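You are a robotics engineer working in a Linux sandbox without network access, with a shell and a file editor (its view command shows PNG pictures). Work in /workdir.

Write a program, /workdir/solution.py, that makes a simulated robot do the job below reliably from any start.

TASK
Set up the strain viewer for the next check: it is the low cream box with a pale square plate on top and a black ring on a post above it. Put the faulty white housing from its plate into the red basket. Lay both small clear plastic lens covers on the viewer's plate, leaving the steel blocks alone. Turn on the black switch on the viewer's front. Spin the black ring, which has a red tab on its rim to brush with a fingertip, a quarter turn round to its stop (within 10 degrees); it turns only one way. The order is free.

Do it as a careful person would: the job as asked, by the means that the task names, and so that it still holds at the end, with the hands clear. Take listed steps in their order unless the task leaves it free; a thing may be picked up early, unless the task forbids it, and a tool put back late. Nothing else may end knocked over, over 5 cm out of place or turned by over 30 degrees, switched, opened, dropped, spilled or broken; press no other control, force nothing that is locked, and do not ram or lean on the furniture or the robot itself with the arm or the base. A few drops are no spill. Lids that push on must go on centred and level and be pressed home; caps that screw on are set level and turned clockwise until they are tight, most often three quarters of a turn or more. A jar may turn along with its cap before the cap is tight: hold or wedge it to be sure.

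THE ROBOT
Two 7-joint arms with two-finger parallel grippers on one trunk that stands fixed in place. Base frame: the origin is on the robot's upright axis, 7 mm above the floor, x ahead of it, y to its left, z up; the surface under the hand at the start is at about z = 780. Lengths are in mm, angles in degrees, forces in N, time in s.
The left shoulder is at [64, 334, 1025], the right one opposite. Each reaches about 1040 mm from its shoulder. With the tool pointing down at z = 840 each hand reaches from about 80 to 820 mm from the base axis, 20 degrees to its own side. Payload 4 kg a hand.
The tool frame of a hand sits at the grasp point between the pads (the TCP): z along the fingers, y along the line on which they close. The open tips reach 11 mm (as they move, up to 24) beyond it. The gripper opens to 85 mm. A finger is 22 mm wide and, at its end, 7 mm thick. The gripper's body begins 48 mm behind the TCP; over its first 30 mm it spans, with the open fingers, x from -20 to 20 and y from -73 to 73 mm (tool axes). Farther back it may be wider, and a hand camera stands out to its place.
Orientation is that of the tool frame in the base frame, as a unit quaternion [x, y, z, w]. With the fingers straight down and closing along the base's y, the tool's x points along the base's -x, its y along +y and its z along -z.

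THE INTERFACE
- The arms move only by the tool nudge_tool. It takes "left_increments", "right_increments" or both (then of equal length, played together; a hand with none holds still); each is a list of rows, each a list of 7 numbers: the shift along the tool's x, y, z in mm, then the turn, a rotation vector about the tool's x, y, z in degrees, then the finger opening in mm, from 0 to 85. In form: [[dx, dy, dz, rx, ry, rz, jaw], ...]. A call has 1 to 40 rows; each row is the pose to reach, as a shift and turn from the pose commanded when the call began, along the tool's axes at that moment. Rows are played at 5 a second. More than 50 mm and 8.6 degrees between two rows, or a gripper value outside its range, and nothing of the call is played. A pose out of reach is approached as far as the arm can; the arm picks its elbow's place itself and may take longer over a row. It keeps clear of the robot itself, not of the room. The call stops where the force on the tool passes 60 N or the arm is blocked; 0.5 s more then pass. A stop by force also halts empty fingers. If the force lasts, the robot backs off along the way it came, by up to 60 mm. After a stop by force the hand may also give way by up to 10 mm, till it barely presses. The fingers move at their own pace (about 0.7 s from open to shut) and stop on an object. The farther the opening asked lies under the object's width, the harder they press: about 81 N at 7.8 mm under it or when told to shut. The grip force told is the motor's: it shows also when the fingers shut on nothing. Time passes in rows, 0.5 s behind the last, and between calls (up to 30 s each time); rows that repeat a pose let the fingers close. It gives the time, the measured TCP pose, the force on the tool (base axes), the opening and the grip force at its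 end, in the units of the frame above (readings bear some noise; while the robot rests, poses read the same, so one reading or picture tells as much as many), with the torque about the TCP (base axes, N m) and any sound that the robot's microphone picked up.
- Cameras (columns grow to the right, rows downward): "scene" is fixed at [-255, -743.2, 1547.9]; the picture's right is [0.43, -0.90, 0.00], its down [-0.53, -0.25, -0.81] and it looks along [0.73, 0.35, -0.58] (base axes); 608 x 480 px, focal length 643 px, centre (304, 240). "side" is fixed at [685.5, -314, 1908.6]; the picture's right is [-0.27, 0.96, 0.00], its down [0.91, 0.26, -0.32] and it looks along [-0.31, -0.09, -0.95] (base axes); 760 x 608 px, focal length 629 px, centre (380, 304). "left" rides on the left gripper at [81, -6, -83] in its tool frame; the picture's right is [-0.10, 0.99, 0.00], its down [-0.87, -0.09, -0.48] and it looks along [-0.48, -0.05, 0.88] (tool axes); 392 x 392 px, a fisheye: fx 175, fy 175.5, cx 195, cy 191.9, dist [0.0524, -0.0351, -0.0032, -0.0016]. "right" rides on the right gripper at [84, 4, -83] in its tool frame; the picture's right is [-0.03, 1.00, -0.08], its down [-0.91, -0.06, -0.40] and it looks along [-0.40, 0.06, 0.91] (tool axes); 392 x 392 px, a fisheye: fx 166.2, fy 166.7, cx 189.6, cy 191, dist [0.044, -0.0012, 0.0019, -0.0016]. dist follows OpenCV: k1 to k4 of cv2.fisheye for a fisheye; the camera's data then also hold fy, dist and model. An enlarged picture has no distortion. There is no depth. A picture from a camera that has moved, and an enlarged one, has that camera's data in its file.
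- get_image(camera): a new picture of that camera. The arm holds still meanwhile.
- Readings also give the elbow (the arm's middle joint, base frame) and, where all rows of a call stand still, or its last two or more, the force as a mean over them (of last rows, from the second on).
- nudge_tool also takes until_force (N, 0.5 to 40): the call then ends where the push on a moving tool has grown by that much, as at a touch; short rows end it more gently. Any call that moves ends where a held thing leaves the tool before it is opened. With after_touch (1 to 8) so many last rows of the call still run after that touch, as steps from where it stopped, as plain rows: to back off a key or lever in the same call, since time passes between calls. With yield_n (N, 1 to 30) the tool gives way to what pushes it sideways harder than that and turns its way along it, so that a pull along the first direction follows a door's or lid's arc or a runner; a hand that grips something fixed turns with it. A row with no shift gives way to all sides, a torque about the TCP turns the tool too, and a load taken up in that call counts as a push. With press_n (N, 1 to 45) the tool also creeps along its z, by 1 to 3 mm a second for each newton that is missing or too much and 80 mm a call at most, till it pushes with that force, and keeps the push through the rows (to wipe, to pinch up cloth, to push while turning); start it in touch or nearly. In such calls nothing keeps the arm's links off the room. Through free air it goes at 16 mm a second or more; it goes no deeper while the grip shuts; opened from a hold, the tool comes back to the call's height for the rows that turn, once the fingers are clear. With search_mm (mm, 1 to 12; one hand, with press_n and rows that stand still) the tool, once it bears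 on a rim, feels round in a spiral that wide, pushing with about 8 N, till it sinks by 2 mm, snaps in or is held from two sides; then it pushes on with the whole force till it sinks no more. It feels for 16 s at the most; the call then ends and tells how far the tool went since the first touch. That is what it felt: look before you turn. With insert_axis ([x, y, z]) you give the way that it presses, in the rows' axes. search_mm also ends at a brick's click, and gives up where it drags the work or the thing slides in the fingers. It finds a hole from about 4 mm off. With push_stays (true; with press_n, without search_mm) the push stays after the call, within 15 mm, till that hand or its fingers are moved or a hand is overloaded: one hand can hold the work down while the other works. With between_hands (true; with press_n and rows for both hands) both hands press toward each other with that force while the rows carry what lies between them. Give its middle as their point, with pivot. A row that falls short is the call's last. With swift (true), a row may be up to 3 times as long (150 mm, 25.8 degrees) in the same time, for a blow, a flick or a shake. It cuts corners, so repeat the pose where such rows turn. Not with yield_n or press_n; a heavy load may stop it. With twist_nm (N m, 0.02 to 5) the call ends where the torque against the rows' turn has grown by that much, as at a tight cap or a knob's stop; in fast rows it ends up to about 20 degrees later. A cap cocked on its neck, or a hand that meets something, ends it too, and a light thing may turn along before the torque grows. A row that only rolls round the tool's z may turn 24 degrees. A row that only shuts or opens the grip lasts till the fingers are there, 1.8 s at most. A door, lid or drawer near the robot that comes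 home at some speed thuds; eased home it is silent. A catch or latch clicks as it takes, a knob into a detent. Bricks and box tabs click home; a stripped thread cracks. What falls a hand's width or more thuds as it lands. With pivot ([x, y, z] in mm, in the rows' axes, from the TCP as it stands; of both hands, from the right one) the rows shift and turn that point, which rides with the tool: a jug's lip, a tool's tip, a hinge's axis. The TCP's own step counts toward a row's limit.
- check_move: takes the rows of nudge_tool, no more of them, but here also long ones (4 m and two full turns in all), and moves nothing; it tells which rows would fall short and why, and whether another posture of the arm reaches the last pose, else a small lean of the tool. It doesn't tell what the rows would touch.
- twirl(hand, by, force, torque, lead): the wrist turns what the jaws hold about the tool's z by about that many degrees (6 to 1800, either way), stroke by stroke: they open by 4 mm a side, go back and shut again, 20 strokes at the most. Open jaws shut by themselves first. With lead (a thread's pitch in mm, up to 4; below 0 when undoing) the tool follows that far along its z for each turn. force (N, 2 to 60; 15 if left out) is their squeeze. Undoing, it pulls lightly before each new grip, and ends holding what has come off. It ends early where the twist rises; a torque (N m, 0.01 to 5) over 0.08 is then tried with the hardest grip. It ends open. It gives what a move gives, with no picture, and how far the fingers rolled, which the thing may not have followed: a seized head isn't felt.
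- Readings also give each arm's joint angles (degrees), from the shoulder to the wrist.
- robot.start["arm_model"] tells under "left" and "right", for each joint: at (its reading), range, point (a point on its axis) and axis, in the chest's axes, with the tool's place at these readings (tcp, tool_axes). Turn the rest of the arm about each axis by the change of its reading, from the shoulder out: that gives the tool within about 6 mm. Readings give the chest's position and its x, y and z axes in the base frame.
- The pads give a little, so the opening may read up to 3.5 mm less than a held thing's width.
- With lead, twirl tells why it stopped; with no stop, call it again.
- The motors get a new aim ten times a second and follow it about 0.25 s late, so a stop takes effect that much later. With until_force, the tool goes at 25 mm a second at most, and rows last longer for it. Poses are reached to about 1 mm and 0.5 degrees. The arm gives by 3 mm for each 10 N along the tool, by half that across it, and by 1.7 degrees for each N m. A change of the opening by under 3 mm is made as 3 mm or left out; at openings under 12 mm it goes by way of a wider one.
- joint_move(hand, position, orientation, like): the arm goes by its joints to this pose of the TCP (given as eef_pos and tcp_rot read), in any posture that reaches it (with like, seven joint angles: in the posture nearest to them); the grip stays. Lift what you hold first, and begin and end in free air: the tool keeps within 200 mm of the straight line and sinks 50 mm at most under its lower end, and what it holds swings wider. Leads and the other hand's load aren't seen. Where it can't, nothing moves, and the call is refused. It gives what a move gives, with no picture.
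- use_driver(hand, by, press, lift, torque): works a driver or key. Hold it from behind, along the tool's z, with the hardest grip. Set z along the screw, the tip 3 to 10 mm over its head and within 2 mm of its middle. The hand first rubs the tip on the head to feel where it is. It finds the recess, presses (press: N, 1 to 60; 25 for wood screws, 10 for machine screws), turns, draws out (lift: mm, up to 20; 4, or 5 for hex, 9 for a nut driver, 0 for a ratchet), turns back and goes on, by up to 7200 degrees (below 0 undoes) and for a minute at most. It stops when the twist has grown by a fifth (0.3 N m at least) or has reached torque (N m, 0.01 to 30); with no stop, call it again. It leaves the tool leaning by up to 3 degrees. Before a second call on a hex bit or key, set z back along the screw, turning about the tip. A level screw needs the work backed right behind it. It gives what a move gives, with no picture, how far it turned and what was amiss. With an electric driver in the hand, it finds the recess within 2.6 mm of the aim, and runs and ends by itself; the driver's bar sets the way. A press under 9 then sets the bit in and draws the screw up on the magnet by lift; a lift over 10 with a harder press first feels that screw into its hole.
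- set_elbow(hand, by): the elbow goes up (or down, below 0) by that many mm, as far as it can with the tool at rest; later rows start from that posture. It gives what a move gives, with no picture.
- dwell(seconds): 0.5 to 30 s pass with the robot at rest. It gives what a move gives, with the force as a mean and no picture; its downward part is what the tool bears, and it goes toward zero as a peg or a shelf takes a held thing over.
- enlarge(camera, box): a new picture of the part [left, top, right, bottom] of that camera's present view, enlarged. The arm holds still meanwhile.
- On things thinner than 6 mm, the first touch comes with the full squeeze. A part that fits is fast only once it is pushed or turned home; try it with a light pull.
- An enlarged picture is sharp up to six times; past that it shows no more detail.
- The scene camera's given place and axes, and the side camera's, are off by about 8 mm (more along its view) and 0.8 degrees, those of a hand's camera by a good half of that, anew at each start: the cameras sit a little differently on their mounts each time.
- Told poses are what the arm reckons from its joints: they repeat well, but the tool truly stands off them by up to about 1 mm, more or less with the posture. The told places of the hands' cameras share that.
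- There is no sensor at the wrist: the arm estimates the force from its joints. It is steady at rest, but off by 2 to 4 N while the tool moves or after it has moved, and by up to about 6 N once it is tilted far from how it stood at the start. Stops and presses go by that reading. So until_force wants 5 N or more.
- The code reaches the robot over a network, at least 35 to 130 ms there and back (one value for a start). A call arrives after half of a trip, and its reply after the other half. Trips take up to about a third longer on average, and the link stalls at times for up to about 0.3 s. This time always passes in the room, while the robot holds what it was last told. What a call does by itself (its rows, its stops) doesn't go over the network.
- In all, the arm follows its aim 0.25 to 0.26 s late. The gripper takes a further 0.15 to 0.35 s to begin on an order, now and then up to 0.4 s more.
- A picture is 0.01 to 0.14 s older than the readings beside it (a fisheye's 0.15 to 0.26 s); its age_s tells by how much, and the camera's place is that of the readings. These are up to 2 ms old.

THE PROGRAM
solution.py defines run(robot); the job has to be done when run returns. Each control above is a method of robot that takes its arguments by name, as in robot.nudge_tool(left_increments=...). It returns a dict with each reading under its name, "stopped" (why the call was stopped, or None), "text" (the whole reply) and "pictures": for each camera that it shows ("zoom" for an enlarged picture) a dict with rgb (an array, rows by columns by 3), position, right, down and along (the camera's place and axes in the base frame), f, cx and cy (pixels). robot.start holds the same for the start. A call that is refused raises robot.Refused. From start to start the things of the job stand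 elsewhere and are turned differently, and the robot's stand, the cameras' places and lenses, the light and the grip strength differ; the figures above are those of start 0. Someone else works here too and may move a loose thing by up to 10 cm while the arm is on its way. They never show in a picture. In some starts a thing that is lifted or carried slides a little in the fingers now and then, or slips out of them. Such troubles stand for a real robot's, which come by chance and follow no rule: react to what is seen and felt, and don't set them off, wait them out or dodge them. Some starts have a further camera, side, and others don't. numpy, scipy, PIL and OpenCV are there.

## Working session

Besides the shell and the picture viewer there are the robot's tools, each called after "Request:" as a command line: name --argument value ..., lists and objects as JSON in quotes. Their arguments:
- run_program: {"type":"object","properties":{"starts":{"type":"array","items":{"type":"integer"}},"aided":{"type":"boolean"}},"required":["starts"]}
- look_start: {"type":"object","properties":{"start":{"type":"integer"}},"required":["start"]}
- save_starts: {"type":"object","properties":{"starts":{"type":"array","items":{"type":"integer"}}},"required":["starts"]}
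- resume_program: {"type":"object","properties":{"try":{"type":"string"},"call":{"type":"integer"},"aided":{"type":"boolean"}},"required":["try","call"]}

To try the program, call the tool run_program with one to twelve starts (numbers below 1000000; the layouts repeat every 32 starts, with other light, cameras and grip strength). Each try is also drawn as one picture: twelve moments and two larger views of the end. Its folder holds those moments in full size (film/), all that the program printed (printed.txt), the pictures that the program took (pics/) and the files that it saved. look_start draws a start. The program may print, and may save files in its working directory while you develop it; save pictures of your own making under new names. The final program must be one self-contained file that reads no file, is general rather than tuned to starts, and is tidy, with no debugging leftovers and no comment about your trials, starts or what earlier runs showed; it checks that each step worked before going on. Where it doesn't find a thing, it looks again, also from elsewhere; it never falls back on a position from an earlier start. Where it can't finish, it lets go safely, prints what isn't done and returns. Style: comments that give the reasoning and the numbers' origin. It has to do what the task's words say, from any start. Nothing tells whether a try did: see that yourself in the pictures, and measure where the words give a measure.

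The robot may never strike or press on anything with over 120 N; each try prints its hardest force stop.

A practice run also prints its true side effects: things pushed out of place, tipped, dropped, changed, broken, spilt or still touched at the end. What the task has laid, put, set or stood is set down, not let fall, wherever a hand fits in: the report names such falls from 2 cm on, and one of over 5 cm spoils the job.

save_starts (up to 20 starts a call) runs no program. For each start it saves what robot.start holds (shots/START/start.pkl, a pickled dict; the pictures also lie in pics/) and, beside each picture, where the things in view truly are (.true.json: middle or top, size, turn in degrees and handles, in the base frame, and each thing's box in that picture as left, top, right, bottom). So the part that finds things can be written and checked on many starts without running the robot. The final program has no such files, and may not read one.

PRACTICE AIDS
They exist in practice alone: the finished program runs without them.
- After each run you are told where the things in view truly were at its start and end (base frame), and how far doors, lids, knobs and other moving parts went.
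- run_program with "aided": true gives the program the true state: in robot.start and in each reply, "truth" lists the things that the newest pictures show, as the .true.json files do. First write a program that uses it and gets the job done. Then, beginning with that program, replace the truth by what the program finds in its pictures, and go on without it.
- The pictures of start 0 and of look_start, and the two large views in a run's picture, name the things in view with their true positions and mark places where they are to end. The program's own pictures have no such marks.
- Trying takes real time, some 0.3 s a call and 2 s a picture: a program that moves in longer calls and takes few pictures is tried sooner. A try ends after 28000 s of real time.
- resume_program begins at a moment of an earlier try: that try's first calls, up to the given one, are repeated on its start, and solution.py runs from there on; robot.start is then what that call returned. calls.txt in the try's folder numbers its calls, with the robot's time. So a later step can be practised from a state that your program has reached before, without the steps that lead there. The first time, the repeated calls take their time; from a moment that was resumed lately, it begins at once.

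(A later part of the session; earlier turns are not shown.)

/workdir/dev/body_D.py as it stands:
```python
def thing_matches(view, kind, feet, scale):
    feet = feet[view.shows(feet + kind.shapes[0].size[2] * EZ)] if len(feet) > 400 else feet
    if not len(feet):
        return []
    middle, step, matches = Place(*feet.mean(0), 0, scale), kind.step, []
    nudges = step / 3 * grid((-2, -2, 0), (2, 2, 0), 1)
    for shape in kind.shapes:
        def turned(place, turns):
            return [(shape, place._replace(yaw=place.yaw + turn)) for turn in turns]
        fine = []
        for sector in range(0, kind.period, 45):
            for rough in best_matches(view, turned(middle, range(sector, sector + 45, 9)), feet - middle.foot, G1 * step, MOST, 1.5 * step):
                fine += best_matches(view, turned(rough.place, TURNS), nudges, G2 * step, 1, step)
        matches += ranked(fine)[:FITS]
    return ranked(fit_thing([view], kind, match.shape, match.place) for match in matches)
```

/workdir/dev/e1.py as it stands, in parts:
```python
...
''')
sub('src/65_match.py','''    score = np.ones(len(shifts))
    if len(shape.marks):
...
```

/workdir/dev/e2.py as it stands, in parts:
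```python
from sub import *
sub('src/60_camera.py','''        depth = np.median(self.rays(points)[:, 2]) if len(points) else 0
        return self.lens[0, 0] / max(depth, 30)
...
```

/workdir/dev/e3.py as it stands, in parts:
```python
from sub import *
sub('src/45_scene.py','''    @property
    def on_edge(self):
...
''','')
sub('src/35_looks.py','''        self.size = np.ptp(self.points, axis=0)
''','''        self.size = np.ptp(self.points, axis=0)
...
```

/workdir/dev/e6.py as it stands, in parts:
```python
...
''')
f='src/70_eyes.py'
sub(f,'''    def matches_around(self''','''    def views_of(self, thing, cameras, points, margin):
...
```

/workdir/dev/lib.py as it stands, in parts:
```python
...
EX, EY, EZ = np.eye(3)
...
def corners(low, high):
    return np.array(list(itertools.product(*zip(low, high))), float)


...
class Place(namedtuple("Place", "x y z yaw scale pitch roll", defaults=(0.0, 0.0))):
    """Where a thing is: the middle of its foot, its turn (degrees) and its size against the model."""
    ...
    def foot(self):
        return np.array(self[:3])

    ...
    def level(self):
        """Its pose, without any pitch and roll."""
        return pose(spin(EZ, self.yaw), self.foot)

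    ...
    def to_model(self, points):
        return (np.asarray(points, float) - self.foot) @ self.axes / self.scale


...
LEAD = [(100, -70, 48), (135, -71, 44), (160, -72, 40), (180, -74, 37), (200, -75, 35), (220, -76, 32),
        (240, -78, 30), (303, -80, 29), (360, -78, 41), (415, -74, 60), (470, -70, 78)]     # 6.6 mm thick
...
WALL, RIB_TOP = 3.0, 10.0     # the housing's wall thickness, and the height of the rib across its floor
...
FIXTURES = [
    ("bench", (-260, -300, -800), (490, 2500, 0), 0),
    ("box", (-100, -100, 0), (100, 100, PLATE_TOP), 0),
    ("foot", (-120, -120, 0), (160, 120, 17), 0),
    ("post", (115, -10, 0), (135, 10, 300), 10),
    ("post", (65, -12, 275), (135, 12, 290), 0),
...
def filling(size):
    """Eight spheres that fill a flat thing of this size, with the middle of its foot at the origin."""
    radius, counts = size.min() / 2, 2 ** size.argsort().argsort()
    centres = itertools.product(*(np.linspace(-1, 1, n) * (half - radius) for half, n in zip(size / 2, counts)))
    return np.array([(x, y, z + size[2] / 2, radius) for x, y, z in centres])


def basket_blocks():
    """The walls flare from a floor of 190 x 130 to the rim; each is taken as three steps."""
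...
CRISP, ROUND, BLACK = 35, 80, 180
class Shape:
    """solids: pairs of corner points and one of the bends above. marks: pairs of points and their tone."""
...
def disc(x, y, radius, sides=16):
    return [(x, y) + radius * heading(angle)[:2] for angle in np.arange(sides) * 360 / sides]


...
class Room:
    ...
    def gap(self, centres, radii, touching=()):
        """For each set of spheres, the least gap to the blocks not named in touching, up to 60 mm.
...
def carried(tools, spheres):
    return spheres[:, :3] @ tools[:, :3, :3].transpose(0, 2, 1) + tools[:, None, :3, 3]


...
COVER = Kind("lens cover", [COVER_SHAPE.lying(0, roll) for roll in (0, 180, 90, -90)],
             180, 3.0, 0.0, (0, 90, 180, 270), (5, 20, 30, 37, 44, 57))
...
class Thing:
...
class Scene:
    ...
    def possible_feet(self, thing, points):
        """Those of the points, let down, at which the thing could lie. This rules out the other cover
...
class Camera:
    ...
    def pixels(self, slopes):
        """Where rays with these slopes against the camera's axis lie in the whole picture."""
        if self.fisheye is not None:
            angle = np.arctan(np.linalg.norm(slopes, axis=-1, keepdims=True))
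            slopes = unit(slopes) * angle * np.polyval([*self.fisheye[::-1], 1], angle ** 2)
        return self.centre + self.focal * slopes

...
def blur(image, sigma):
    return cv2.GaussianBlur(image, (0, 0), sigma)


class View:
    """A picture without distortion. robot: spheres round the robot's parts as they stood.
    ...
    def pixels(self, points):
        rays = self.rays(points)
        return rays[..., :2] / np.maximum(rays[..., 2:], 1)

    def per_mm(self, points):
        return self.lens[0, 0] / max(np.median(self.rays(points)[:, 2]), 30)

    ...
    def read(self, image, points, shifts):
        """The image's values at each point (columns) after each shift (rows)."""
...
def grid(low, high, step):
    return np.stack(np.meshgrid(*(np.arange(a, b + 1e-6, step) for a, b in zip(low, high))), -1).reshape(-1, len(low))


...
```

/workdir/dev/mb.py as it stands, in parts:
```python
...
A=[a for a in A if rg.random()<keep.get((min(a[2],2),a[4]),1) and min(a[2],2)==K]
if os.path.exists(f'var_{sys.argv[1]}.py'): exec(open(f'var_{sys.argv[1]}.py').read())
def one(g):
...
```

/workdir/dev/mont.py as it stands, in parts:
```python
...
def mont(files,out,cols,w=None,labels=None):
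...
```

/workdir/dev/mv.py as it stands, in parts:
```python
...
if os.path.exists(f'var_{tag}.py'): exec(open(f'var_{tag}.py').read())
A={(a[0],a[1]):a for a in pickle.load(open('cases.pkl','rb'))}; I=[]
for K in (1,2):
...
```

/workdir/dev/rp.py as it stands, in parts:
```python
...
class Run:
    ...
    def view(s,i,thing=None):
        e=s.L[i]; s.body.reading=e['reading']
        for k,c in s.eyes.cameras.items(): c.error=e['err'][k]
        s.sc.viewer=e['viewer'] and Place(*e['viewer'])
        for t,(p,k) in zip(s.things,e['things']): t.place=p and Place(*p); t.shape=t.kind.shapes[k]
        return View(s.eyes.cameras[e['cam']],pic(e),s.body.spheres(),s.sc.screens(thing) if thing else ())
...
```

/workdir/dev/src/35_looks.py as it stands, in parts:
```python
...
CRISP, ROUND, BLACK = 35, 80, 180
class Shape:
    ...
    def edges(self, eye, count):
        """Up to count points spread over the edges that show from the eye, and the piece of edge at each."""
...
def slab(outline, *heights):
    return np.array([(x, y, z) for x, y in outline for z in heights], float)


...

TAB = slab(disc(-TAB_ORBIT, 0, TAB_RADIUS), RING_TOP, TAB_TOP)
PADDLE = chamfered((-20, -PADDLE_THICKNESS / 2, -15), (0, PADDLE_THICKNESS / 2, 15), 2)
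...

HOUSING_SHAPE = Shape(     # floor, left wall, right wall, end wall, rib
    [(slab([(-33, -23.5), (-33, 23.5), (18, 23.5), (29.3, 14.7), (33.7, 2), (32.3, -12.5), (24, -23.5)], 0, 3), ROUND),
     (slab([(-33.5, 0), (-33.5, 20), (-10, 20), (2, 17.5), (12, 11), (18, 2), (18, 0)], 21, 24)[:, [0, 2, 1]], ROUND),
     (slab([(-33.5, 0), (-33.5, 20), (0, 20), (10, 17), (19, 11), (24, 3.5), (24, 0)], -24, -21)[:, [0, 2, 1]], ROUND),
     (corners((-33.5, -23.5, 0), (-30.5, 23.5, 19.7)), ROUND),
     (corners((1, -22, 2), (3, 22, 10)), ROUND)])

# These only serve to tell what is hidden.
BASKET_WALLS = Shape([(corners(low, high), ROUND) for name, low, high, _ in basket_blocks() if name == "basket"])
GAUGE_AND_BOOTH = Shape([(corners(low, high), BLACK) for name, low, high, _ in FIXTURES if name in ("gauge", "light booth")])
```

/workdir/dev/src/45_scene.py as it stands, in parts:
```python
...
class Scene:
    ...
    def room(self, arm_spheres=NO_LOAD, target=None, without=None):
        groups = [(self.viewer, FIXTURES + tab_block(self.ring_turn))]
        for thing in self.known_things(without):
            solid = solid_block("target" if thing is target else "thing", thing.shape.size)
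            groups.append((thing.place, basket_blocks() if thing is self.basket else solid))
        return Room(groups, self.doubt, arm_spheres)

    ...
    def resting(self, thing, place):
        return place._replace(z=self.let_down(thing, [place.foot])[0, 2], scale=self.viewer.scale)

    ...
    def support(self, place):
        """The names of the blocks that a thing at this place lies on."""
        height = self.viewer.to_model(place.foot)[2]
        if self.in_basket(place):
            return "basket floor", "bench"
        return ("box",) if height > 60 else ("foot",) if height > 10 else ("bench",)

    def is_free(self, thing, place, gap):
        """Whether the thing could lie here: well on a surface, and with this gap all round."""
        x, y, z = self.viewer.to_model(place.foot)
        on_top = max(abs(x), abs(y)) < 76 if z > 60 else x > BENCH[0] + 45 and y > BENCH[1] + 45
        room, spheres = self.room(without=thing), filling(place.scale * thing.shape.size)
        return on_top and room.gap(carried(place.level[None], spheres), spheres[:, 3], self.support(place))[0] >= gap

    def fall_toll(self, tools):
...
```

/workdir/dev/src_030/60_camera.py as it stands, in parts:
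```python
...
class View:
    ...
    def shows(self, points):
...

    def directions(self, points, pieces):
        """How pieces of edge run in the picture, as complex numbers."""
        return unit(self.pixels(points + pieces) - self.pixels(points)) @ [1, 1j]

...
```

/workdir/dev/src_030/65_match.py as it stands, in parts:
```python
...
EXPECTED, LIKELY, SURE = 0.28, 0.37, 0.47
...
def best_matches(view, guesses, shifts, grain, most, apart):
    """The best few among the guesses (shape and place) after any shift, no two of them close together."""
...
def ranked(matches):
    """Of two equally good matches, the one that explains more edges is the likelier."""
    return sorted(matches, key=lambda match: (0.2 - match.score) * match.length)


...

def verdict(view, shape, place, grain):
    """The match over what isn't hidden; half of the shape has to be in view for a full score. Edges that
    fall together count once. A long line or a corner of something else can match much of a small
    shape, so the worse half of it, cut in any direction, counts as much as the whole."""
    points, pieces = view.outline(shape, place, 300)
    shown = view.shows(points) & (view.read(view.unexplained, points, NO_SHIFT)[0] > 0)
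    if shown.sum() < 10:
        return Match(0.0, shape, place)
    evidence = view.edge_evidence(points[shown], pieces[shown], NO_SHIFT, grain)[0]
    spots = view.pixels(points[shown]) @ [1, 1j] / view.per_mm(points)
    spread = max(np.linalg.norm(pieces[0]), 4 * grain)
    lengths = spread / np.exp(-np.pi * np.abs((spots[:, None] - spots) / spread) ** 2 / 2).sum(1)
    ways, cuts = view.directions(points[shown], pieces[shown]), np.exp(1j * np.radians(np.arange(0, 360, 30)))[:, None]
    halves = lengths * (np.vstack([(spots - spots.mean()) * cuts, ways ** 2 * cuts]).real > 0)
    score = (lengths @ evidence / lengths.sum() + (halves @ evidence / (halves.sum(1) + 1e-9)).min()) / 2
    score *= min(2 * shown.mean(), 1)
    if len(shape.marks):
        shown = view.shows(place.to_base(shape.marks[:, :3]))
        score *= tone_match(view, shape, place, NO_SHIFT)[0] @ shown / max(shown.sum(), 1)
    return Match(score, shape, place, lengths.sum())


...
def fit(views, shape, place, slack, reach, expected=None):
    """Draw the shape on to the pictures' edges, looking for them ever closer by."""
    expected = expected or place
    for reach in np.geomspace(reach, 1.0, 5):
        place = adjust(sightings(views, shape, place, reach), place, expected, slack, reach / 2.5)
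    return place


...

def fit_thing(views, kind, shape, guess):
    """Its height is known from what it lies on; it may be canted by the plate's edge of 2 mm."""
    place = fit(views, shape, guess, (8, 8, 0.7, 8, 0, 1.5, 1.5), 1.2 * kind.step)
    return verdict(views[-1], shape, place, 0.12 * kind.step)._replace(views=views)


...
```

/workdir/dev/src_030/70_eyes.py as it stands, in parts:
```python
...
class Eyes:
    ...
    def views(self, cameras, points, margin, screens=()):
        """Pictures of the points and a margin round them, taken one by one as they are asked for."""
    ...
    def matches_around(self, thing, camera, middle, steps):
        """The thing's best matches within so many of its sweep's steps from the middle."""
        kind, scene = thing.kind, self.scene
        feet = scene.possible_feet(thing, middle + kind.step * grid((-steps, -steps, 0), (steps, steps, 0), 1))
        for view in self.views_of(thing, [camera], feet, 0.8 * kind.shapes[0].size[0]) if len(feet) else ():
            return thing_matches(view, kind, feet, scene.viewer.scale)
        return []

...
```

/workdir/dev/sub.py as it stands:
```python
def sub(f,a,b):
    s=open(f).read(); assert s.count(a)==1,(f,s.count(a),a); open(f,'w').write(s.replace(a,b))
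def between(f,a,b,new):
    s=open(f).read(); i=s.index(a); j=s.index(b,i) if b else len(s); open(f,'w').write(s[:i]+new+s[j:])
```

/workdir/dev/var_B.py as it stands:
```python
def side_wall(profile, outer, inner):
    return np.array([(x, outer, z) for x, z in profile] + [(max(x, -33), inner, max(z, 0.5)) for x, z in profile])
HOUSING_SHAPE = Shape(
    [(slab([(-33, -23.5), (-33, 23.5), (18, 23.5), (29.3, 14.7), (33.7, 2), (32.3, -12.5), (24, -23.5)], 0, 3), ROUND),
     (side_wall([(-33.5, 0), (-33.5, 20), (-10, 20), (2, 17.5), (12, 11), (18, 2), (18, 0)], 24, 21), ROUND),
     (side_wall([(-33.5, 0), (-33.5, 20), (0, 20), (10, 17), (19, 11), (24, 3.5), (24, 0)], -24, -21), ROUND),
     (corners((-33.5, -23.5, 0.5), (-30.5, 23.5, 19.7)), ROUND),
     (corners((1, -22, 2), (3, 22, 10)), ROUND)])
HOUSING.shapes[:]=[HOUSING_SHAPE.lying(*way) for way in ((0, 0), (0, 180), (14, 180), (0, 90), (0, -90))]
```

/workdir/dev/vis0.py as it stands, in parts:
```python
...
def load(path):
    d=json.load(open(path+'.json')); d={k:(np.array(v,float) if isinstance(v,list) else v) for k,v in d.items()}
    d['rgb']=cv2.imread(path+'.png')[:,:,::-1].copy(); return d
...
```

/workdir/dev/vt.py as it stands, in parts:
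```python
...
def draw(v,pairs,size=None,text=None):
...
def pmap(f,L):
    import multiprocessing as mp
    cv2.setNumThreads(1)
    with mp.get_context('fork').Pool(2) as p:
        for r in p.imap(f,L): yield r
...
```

View /workdir/dev/m1.png

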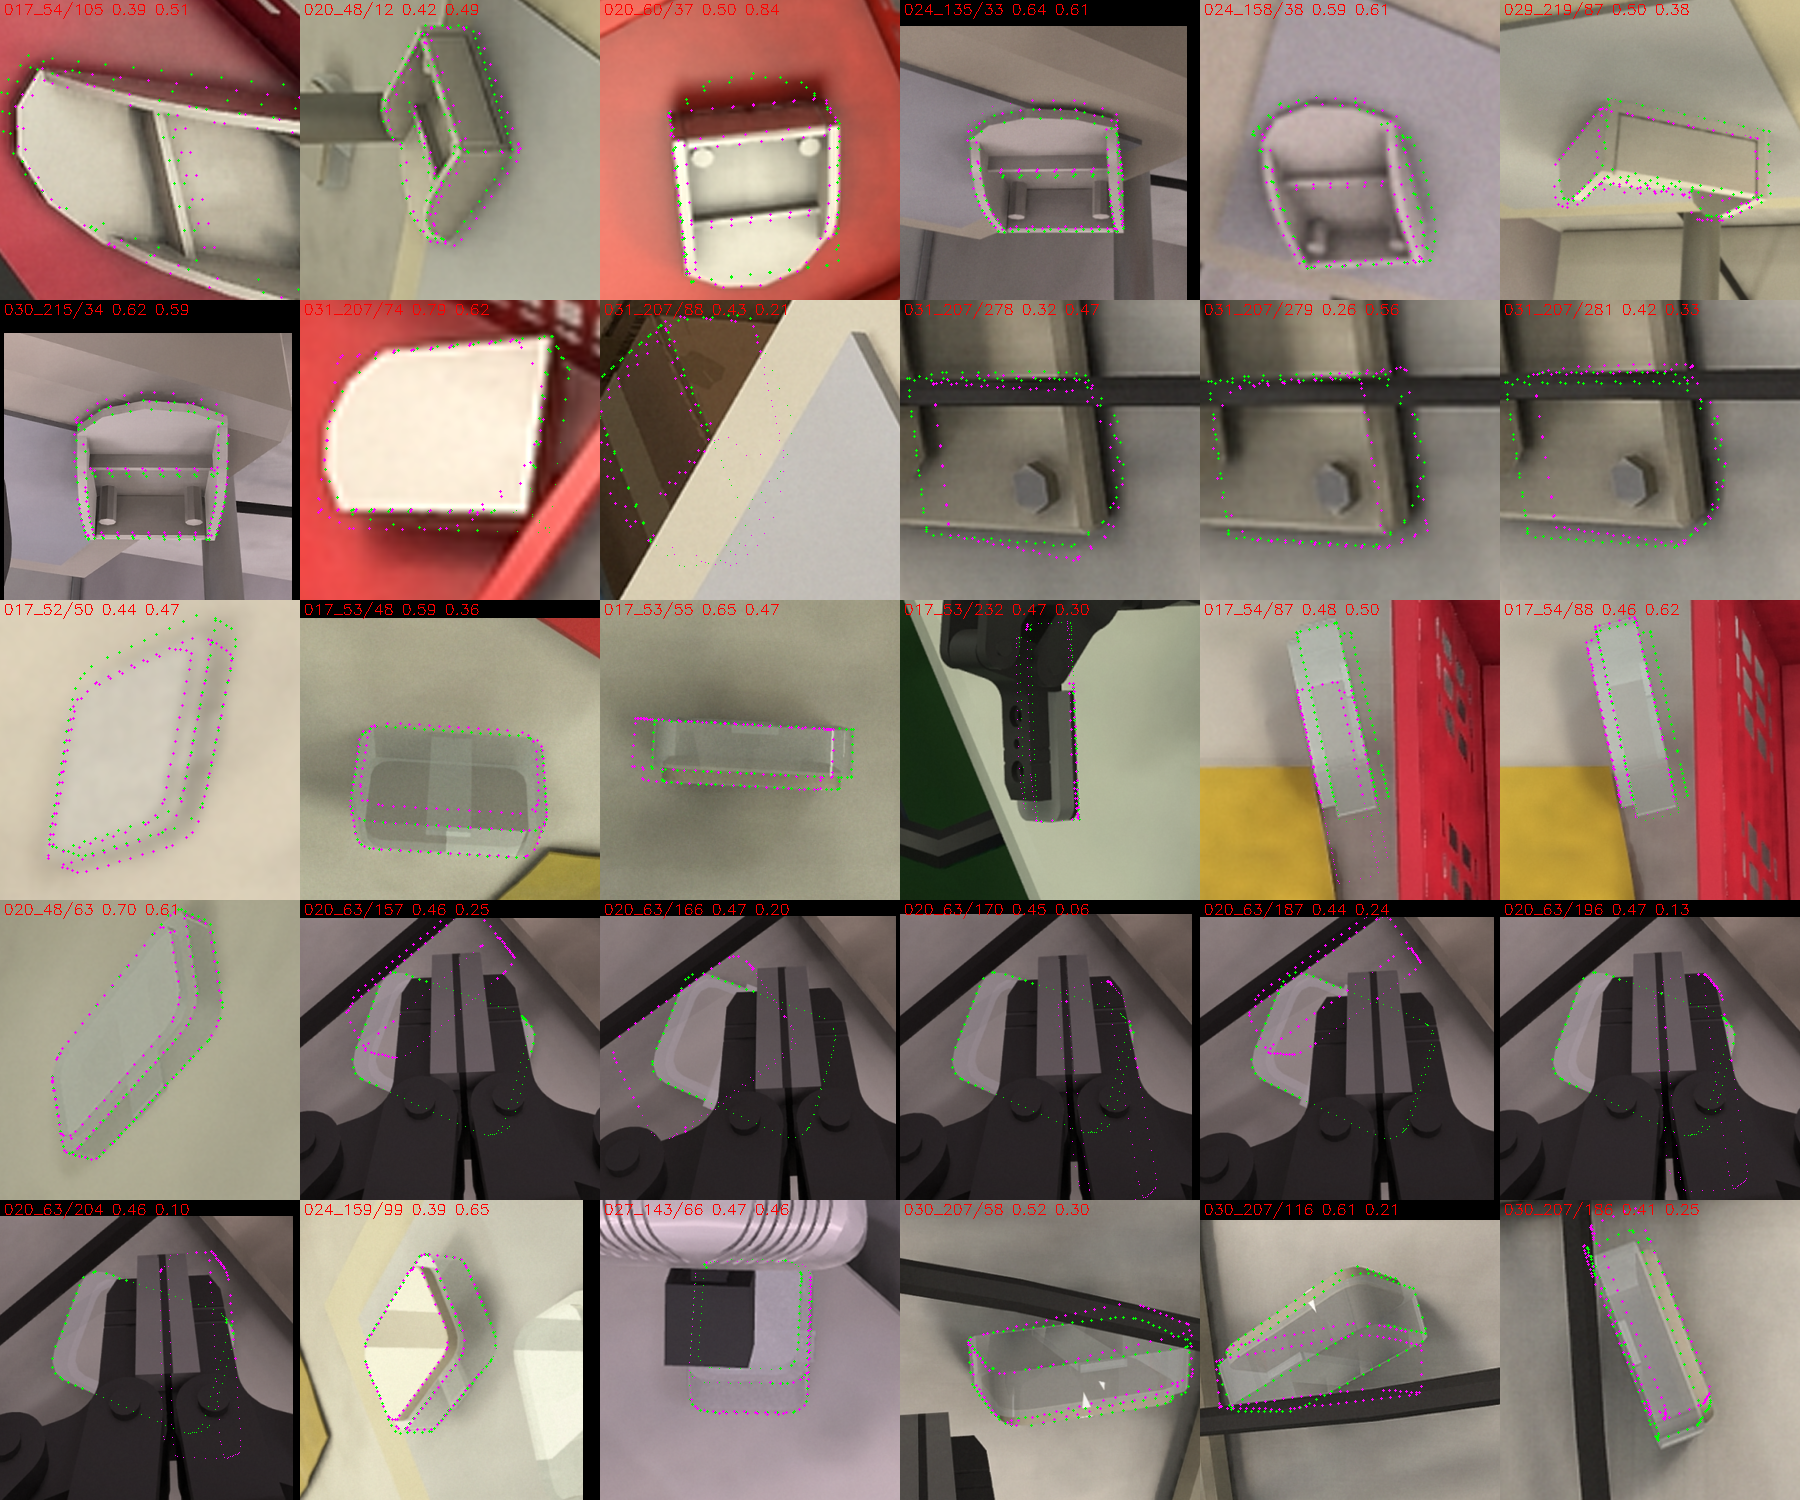

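```bash
cd /workdir/dev && cat > fp.py <<'EOF'
"""false-positive benchmark on wide search tiles: fp.py tag"""
from rp import *
import itertools as it
if os.path.exists(f'var_{sys.argv[1]}.py'): exec(open(f'var_{sys.argv[1]}.py').read())
C=pickle.load(open('cases.pkl','rb'))
def one(run):
    r=Run(run); out=[]; good=np.array([c[5][:3] for c in C if c[0]==run and c[3]>.62])
    for i,e in enumerate(r.L):
        b=e.get('best')
        if not b or b[1]>8 or b[0]<.27 or 'file' not in e: continue
        p=Place(*b[2])
        if np.linalg.norm(good-p.foot,axis=1).min()<90: continue
        t=r.things[1] if b[1]<5 else Thing(COVER); v=r.view(i,t)
        feet=r.sc.possible_feet(t,p.foot+[1,1,0]+3*grid((-12,-12,0),(12,12,0),1))
        M=thing_matches(v,t.kind,feet,r.sc.viewer.scale)
        if M: m=max(M,key=lambda m:m.score); out.append((run,i,b[1]<5,m.score,t.kind.shapes.index(m.shape),tuple(m.place),v.per_mm(p.foot[None]),r.sc.viewer.to_model(m.place.foot)))
    return out
X=[x for o in pmap(one,sorted({c[0] for c in C},reverse=True)) for x in o]; S=np.array([x[3] for x in X])
print(sys.argv[1],len(X),'over .3/.37/.47',(S>.3).sum(),(S>.37).sum(),(S>.47).sum()); I=[]
for run,i,h,s,k,p,pm,w in sorted(X,key=lambda x:-x[3])[:18]:
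    r=Run(run); t=r.things[1] if h else Thing(COVER); v=r.view(i,t); p=Place(*p)
    k2=2.0/pm; im=draw(v,[(t.kind.shapes[k],p)],int(v.size[0]*k2)); c=np.clip((v.pixels(p.foot)),0,v.size)*k2; c=c.astype(int)+150
    im=np.pad(im,((150,152),(150,152),(0,0)))[c[1]-150:c[1]+150,c[0]-150:c[0]+150].copy(); cv2.putText(im,f'{run[:3]}_{run[9:]}/{i} {s:.2f} {pm:.1f}px',(3,14),0,.5,(0,0,255),1); I.append(im)
mont(I,'m1.png',6)
EOF
(cat var_B.py body_D.py; echo "G1,G2,MOST,TURNS,FITS=.33,.17,3,(-6,-3,0,3,6),3") > var_F.py
(cat var_F.py; cat <<'EOF'
def cord(a,b): return np.array([(x,*p) for x,y,z in (a,b) for p in disc(y,z,3.3,8)])
GAUGE_AND_BOOTH=Shape(GAUGE_AND_BOOTH.solids+[(cord(a,b),BLACK) for a,b in zip(LEAD,LEAD[1:])])
EOF
) > var_G.py
export OMP_NUM_THREADS=1 OPENBLAS_NUM_THREADS=1; python3 fp.py A; python3 fp.py F; python3 fp.py G
```

```text
A 490 over .3/.37/.47 209 108 34
F 490 over .3/.37/.47 233 131 52
G 490 over .3/.37/.47 233 131 52
```

View /workdir/dev/m1.png

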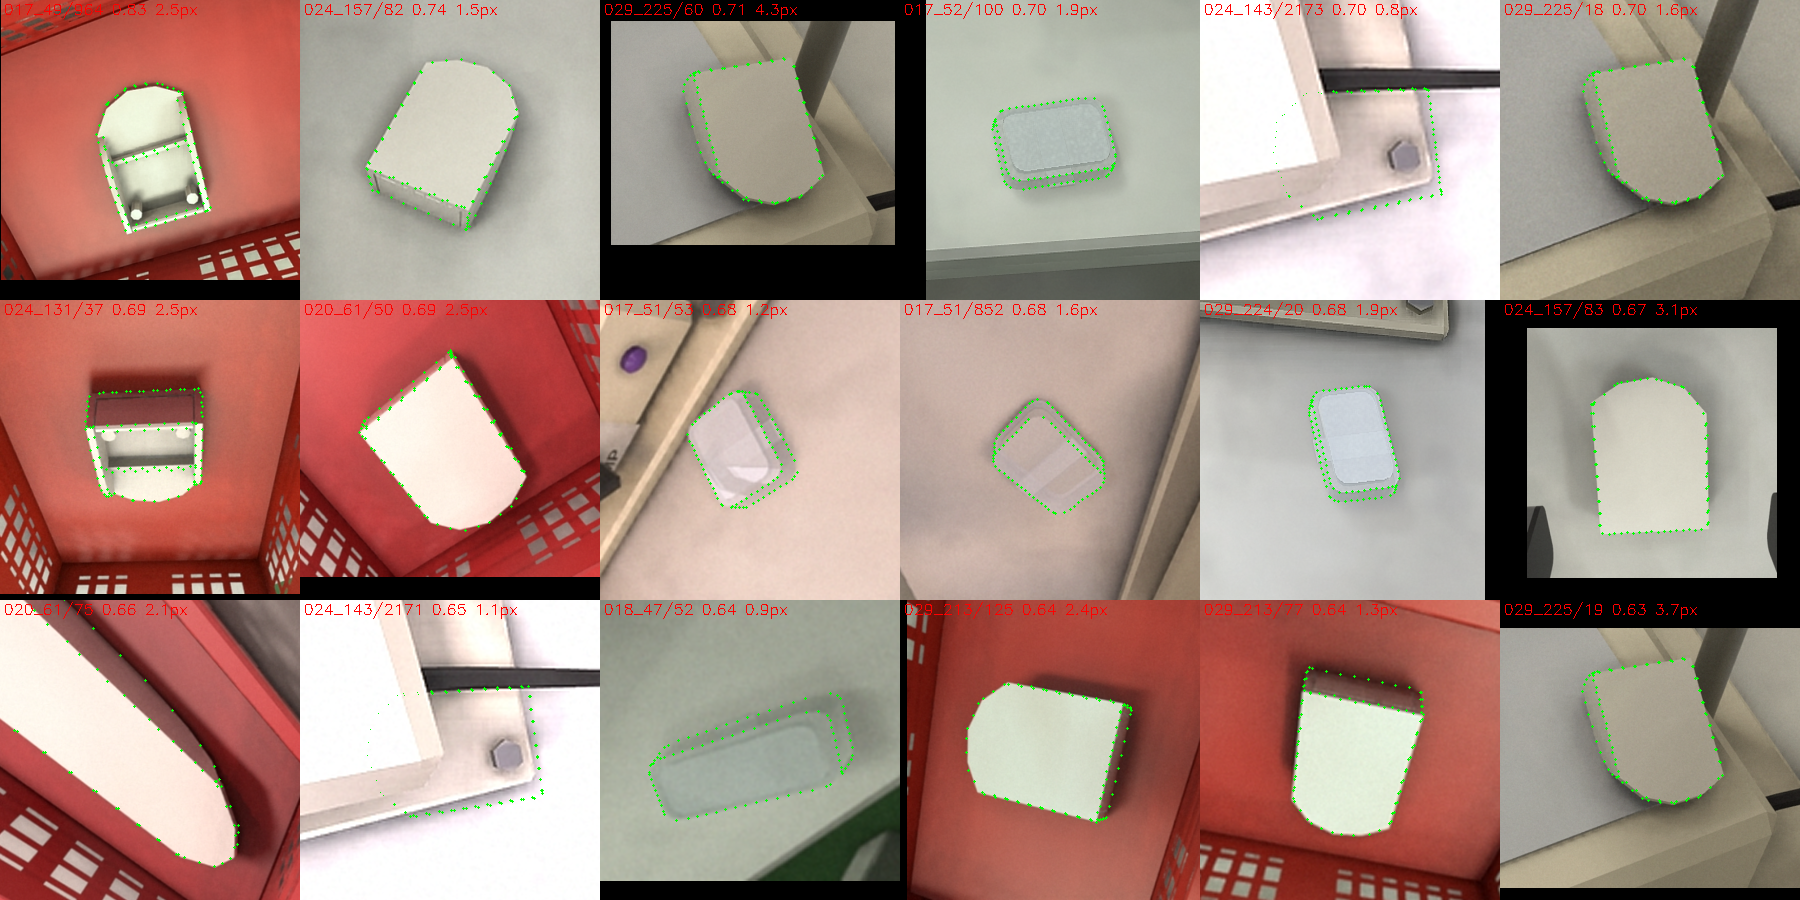

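```bash
cd /workdir/dev && python3 - <<'EOF'
from sub import *
sub('fp.py',"good=np.array([c[5][:3] for c in C if c[0]==run and c[3]>.62])","good=np.array([e['best'][2][:3] for e in r.L if e.get('best') and e['best'][1]<9 and e['best'][0]>.44 and e['pic']['f']/np.linalg.norm(np.array(e['best'][2][:3])-e['pic']['position'])>1.9]+[(0,0,0)])")
sub('fp.py',".min()<90",".min()<75")
EOF
cat > body_H.py <<'EOF'
def edge_field(self, sigma):
    sigma = 1.26 ** round(np.log(max(sigma, 0.8)) / np.log(1.26))
    if sigma not in self.fields:
        fine, soft = (cv2.Sobel(image, -1, 1, 0) + 1j * cv2.Sobel(image, -1, 0, 1) for image in (blur(self.rgb, sigma), blur(self.rgb, 3 * sigma)))
        sharp = fine - 0.85 * soft
        e1, e2 = (np.abs(fine) ** 2).sum(2), (np.abs(sharp) ** 2).sum(2)
        slope = np.where((e1 < e2)[..., None], fine, sharp)
        energy = np.minimum(e1, e2)
        grain = np.percentile(energy[::4, ::4], 35) + (0.2 / sigma) ** 2
        field = (slope ** 2).sum(2) / (np.maximum(energy, blur(energy, WIDE * sigma)) + 4 * grain)
        self.fields[sigma] = np.pad(field[1:-1, 1:-1], 1).astype(np.complex64) * self.unexplained
    return self.fields[sigma]
View.edge_field=edge_field
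EOF
(cat var_G.py body_H.py; echo WIDE=1.5) > var_H.py
export OMP_NUM_THREADS=1 OPENBLAS_NUM_THREADS=1; python3 fp.py A; python3 fp.py G; python3 mb.py H 1; python3 mb.py H 2; python3 fp.py H
```

```text
A 351 over .3/.37/.47 166 70 11
G 351 over .3/.37/.47 185 89 22
H shape 0 n 168 right 166 wrong 2 none 0 ref [0.57 0.69] rival [0.35 0.52] cpu 0.67
H shape 1 n 161 right 157 wrong 1 none 3 ref [0.6  0.74] rival [0.31 0.48] cpu 0.66
H shape 2 n 12 right 6 wrong 3 none 3 ref [0.3  0.49] rival [0.3  0.57] cpu 0.63
H shape 4 n 5 right 5 wrong 0 none 0 ref [0.7 0.8] rival [0.22 0.24] cpu 0.65
H shape 0 n 173 right 173 wrong 0 none 0 ref [0.48 0.63] rival [0.31 0.49] cpu 0.4
H shape 1 n 111 right 102 wrong 3 none 6 ref [0.45 0.67] rival [0.29 0.43] cpu 0.4
H shape 2 n 57 right 53 wrong 2 none 2 ref [0.46 0.6 ] rival [0.29 0.46] cpu 0.39
H shape 3 n 3 right 0 wrong 1 none 2 ref [0.46 0.47] rival [0.33 0.56] cpu 0.39
H 351 over .3/.37/.47 145 56 13
```

View /workdir/dev/m1.png

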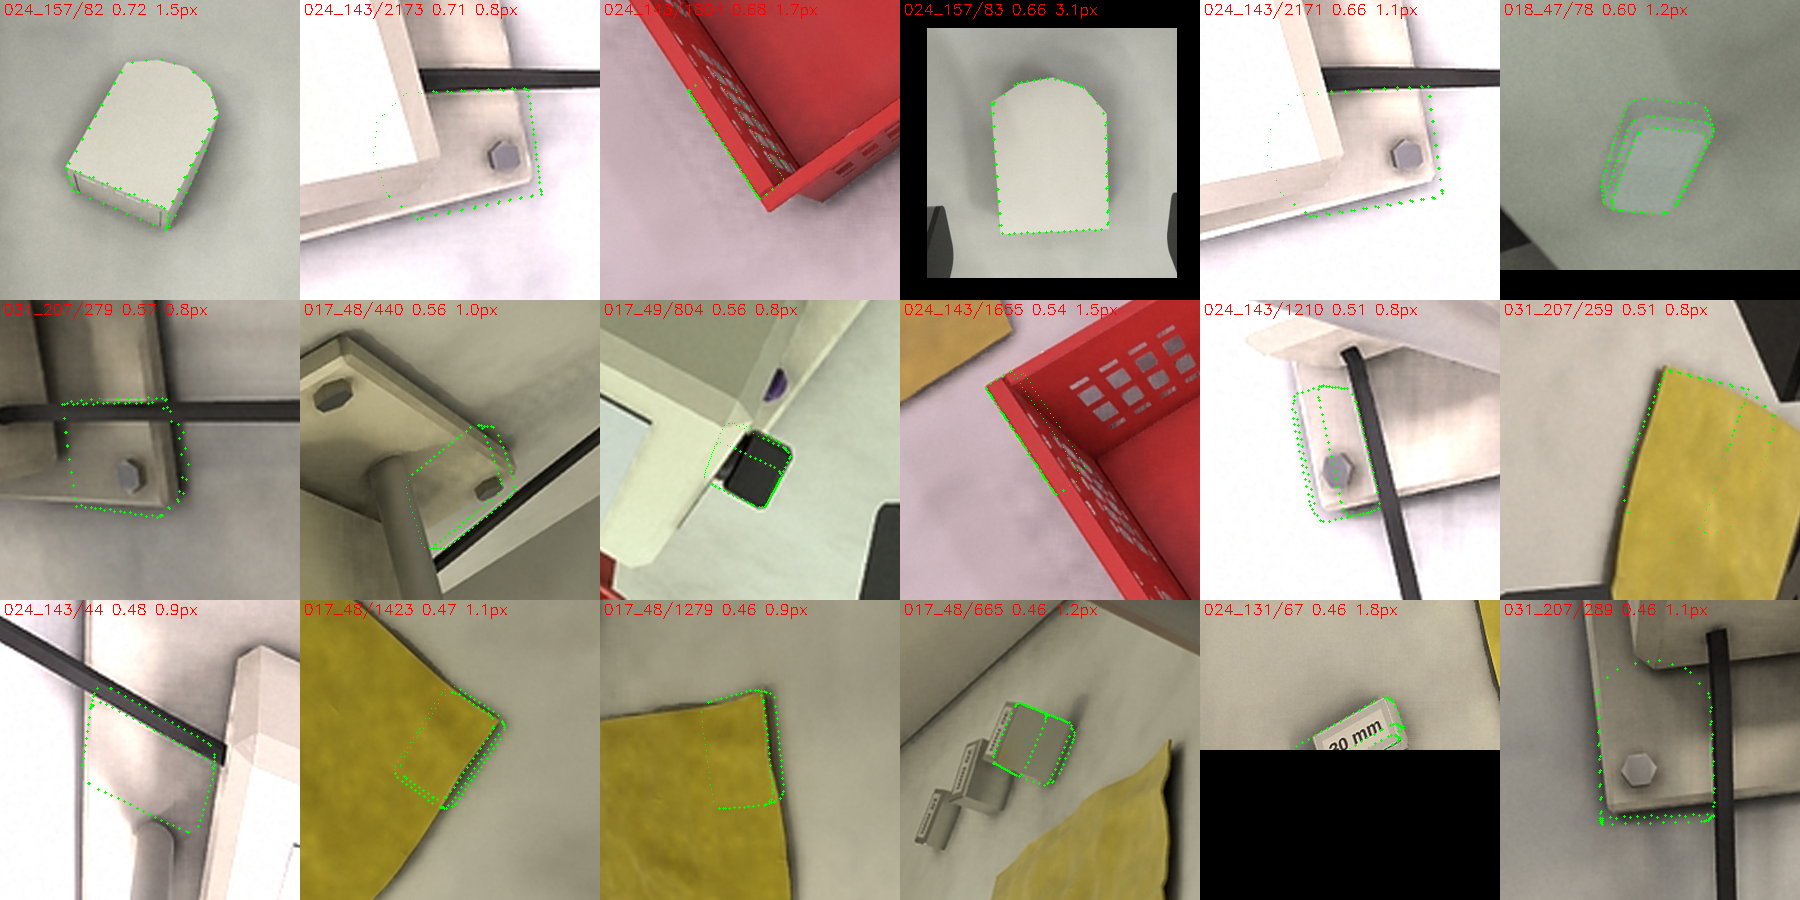

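```bash
cd /workdir/dev && cat > e5.py <<'EOF'
from sub import *
between('src/35_looks.py','HOUSING_SHAPE = Shape(',None,'''HOUSING_SHAPE = Shape(     # floor, left wall, right wall, end wall, rib
    [(slab([(-33, -23.5), (-33, 23.5), (18, 23.5), (29.3, 14.7), (33.7, 2), (32.3, -12.5), (24, -23.5)], 0, 3), ROUND),
     (side_wall([(-33.5, 0), (-33.5, 20), (-10, 20), (2, 17.5), (12, 11), (18, 2), (18, 0)], 24, 21), ROUND),
     (side_wall([(-33.5, 0), (-33.5, 20), (0, 20), (10, 17), (19, 11), (24, 3.5), (24, 0)], -24, -21), ROUND),
     (corners((-33.5, -23.5, 0.5), (-30.5, 23.5, 19.7)), ROUND),
     (corners((1, -22, 2), (3, 22, RIB_TOP)), ROUND)])

# These only serve to tell what is hidden, and which edges are accounted for.
BASKET_WALLS = Shape([(corners(low, high), ROUND) for name, low, high, _ in basket_blocks() if name == "basket"])
SURROUNDINGS = Shape(
    [(corners(low, high), BLACK) for name, low, high, _ in FIXTURES if name in ("gauge", "light booth")]
    + [(np.array([(x, *p) for x, y, z in ends for p in disc(y, z, 3.3, 8)]), BLACK) for ends in zip(LEAD, LEAD[1:])])


''')
sub('src/35_looks.py','''TAB = slab(''','''def side_wall(profile, outer, inner):
    """The inner face ends within the floor and the end wall, since no seam shows on their outsides."""
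    return np.array([(x, outer, z) for x, z in profile] + [(max(x, -33), inner, max(z, 0.5)) for x, z in profile])


TAB = slab(''')
sub('src/45_scene.py','GAUGE_AND_BOOTH','SURROUNDINGS')
between('src/60_camera.py','    def edge_field(self, sigma):','    def directions(','''    def edge_field(self, sigma):
        """For each pixel a complex number: its phase is twice the direction across the edge, its size
        goes to 1 on any edge that stands out of the grain, however faint. Soft shading is taken off,
        but only where that lessens the slope: else every strong edge would get a false one on each side."""
        sigma = 1.26 ** round(np.log(max(sigma, 0.8)) / np.log(1.26))
        if sigma not in self.fields:
            fine, soft = (cv2.Sobel(image, -1, 1, 0) + 1j * cv2.Sobel(image, -1, 0, 1)
                          for image in (blur(self.rgb, sigma), blur(self.rgb, 3 * sigma)))
            sharp = fine - 0.85 * soft
            energies = [(np.abs(slope) ** 2).sum(2) for slope in (fine, sharp)]
            slope, energy = np.where(np.less(*energies)[..., None], fine, sharp), np.minimum(*energies)
            grain = np.percentile(energy[::4, ::4], 35) + (0.2 / sigma) ** 2
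            field = (slope ** 2).sum(2) / (np.maximum(energy, blur(energy, 1.5 * sigma)) + 4 * grain)
            self.fields[sigma] = np.pad(field[1:-1, 1:-1], 1).astype(np.complex64) * self.unexplained
        return self.fields[sigma]

''')
sub('src/65_match.py','''def verdict(view, shape, place, grain):
    """The match over what isn't hidden; half of the shape has to be in view for a full score. Edges that
    fall together count once. A long line or a corner of something else can match much of a small
    shape, so the worse half of it, cut in any direction, counts as much as the whole."""
''','''def verdict(view, shape, place, grain, enough=0.5):
    """The match over what isn't hidden; enough is the share of the shape that has to be in view for a
    full score. Edges that fall together count once. A long line or a corner of something else can match
    much of a small shape, so the worse half of it, cut in any direction, counts as much as the whole."""
''')
sub('src/65_match.py','min(2 * shown.mean(), 1)','min(shown.mean() / enough, 1)')
between('src/65_match.py','def fit_thing(',None,'''def fit_thing(views, kind, shape, guess, enough=0.5):
    """Its height is known from what it lies on; it may be canted by the plate's edge of 2 mm."""
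    place = fit(views, shape, guess, (8, 8, 0.7, 8, 0, 1.5, 1.5), 1.2 * kind.step)
    return verdict(views[-1], shape, place, 0.12 * kind.step, enough)._replace(views=views)


def thing_matches(view, kind, feet, scale):
    """The best fits of a thing that lies at one of these points, on any face and turned any way.
    A coarse sweep often prefers a wrong turn, so the best matches in each sector of 45 degrees are
    swept again finely. A thing without a colour of its own has to show three quarters of its edges."""
    def turned(shape, place, turns):
        return [(shape, place._replace(yaw=place.yaw + turn)) for turn in turns]

    feet = feet[view.shows(feet + kind.shapes[0].size[2] * EZ)] if len(feet) > 400 else feet
    if not len(feet):
        return []
    step, middle, matches = kind.step, Place(*feet.mean(0), 0, scale), []
    shifts, nudges = feet - middle.foot, step / 3 * grid((-2, -2, 0), (2, 2, 0), 1)
    for shape in kind.shapes:
        fine = []
        for sector in np.arange(0, kind.period, 9).reshape(-1, 5):
            for rough in best_matches(view, turned(shape, middle, sector), shifts, step / 3, 3, 1.5 * step):
                fine += best_matches(view, turned(shape, rough.place, range(-6, 7, 3)), nudges, step / 6, 1, step)
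        matches += [fit_thing([view], kind, shape, match.place, 0.5 if len(shape.marks) else 0.75)
                    for match in ranked(fine)[:3]]
    return ranked(matches)


''')
sub('src/45_scene.py','''        room, spheres = self.room(without=thing), filling(place.scale * thing.shape.size)
        return on_top and room.gap(carried(place.level[None], spheres), spheres[:, 3], self.support(place))[0] >= gap
''','''        return on_top and self.gap_round(thing, thing.shape, place, self.support(place)) >= gap

    def is_possible(self, thing, match):
        """A fallen thing may lean on something low, but it can't stand within something tall."""
        low = ("foot", "lead", "thing", *self.support(match.place))
        return thing is self.basket or self.gap_round(thing, match.shape, match.place, low) > -6
''')
sub('src/45_scene.py','''    def is_free(self''','''    def gap_round(self, thing, shape, place, touching):
        spheres = filling(place.scale * shape.size)
        return self.room(without=thing).gap(carried(place.level[None], spheres), spheres[:, 3], touching)[0]

    def is_free(self''')
sub('src/70_eyes.py','''        """The thing's best matches within so many of its sweep's steps from the middle."""
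''','''        """The thing's best matches within so many of its sweep's steps from the middle.
        If it is believed to lie there, that belief is one of the rivals."""
''')
sub('src/70_eyes.py','''            return thing_matches(view, kind, feet, scene.viewer.scale)
''','''            matches = thing_matches(view, kind, feet, scene.viewer.scale)
            if thing.place and np.allclose(thing.place.foot, middle):
                matches.append(fit_thing([view], kind, thing.shape, scene.resting(thing, thing.place)))
            return [match for match in matches if match.score > EXPECTED and scene.is_possible(thing, match)]
''')
EOF
python3 e5.py && ./build.sh dbg.py && sed -i 's/M=thing_matches(v,t.kind,feet,r.sc.viewer.scale)/M=[m for m in thing_matches(v,t.kind,feet,r.sc.viewer.scale) if r.sc.is_possible(t,m)]/' fp.py mb.py mv.py; export OMP_NUM_THREADS=1 OPENBLAS_NUM_THREADS=1; python3 mb.py N 1; python3 mb.py N 2; python3 fp.py N
```

```text
N shape 0 n 168 right 164 wrong 2 none 2 ref [0.57 0.69] rival [0.35 0.52] cpu 0.79
N shape 1 n 161 right 156 wrong 1 none 4 ref [0.6  0.74] rival [0.31 0.48] cpu 0.78
N shape 2 n 12 right 6 wrong 1 none 5 ref [0.31 0.49] rival [0.26 0.36] cpu 0.76
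N shape 4 n 5 right 5 wrong 0 none 0 ref [0.7 0.8] rival [0.22 0.24] cpu 0.8
N shape 0 n 173 right 171 wrong 0 none 2 ref [0.48 0.63] rival [0.31 0.46] cpu 0.46
N shape 1 n 111 right 99 wrong 3 none 9 ref [0.44 0.68] rival [0.29 0.44] cpu 0.46
N shape 2 n 57 right 53 wrong 2 none 2 ref [0.51 0.62] rival [0.28 0.46] cpu 0.45
N shape 3 n 3 right 0 wrong 1 none 2 ref [0.46 0.47] rival [0.33 0.56] cpu 0.49
N 351 over .3/.37/.47 62 17 3
```

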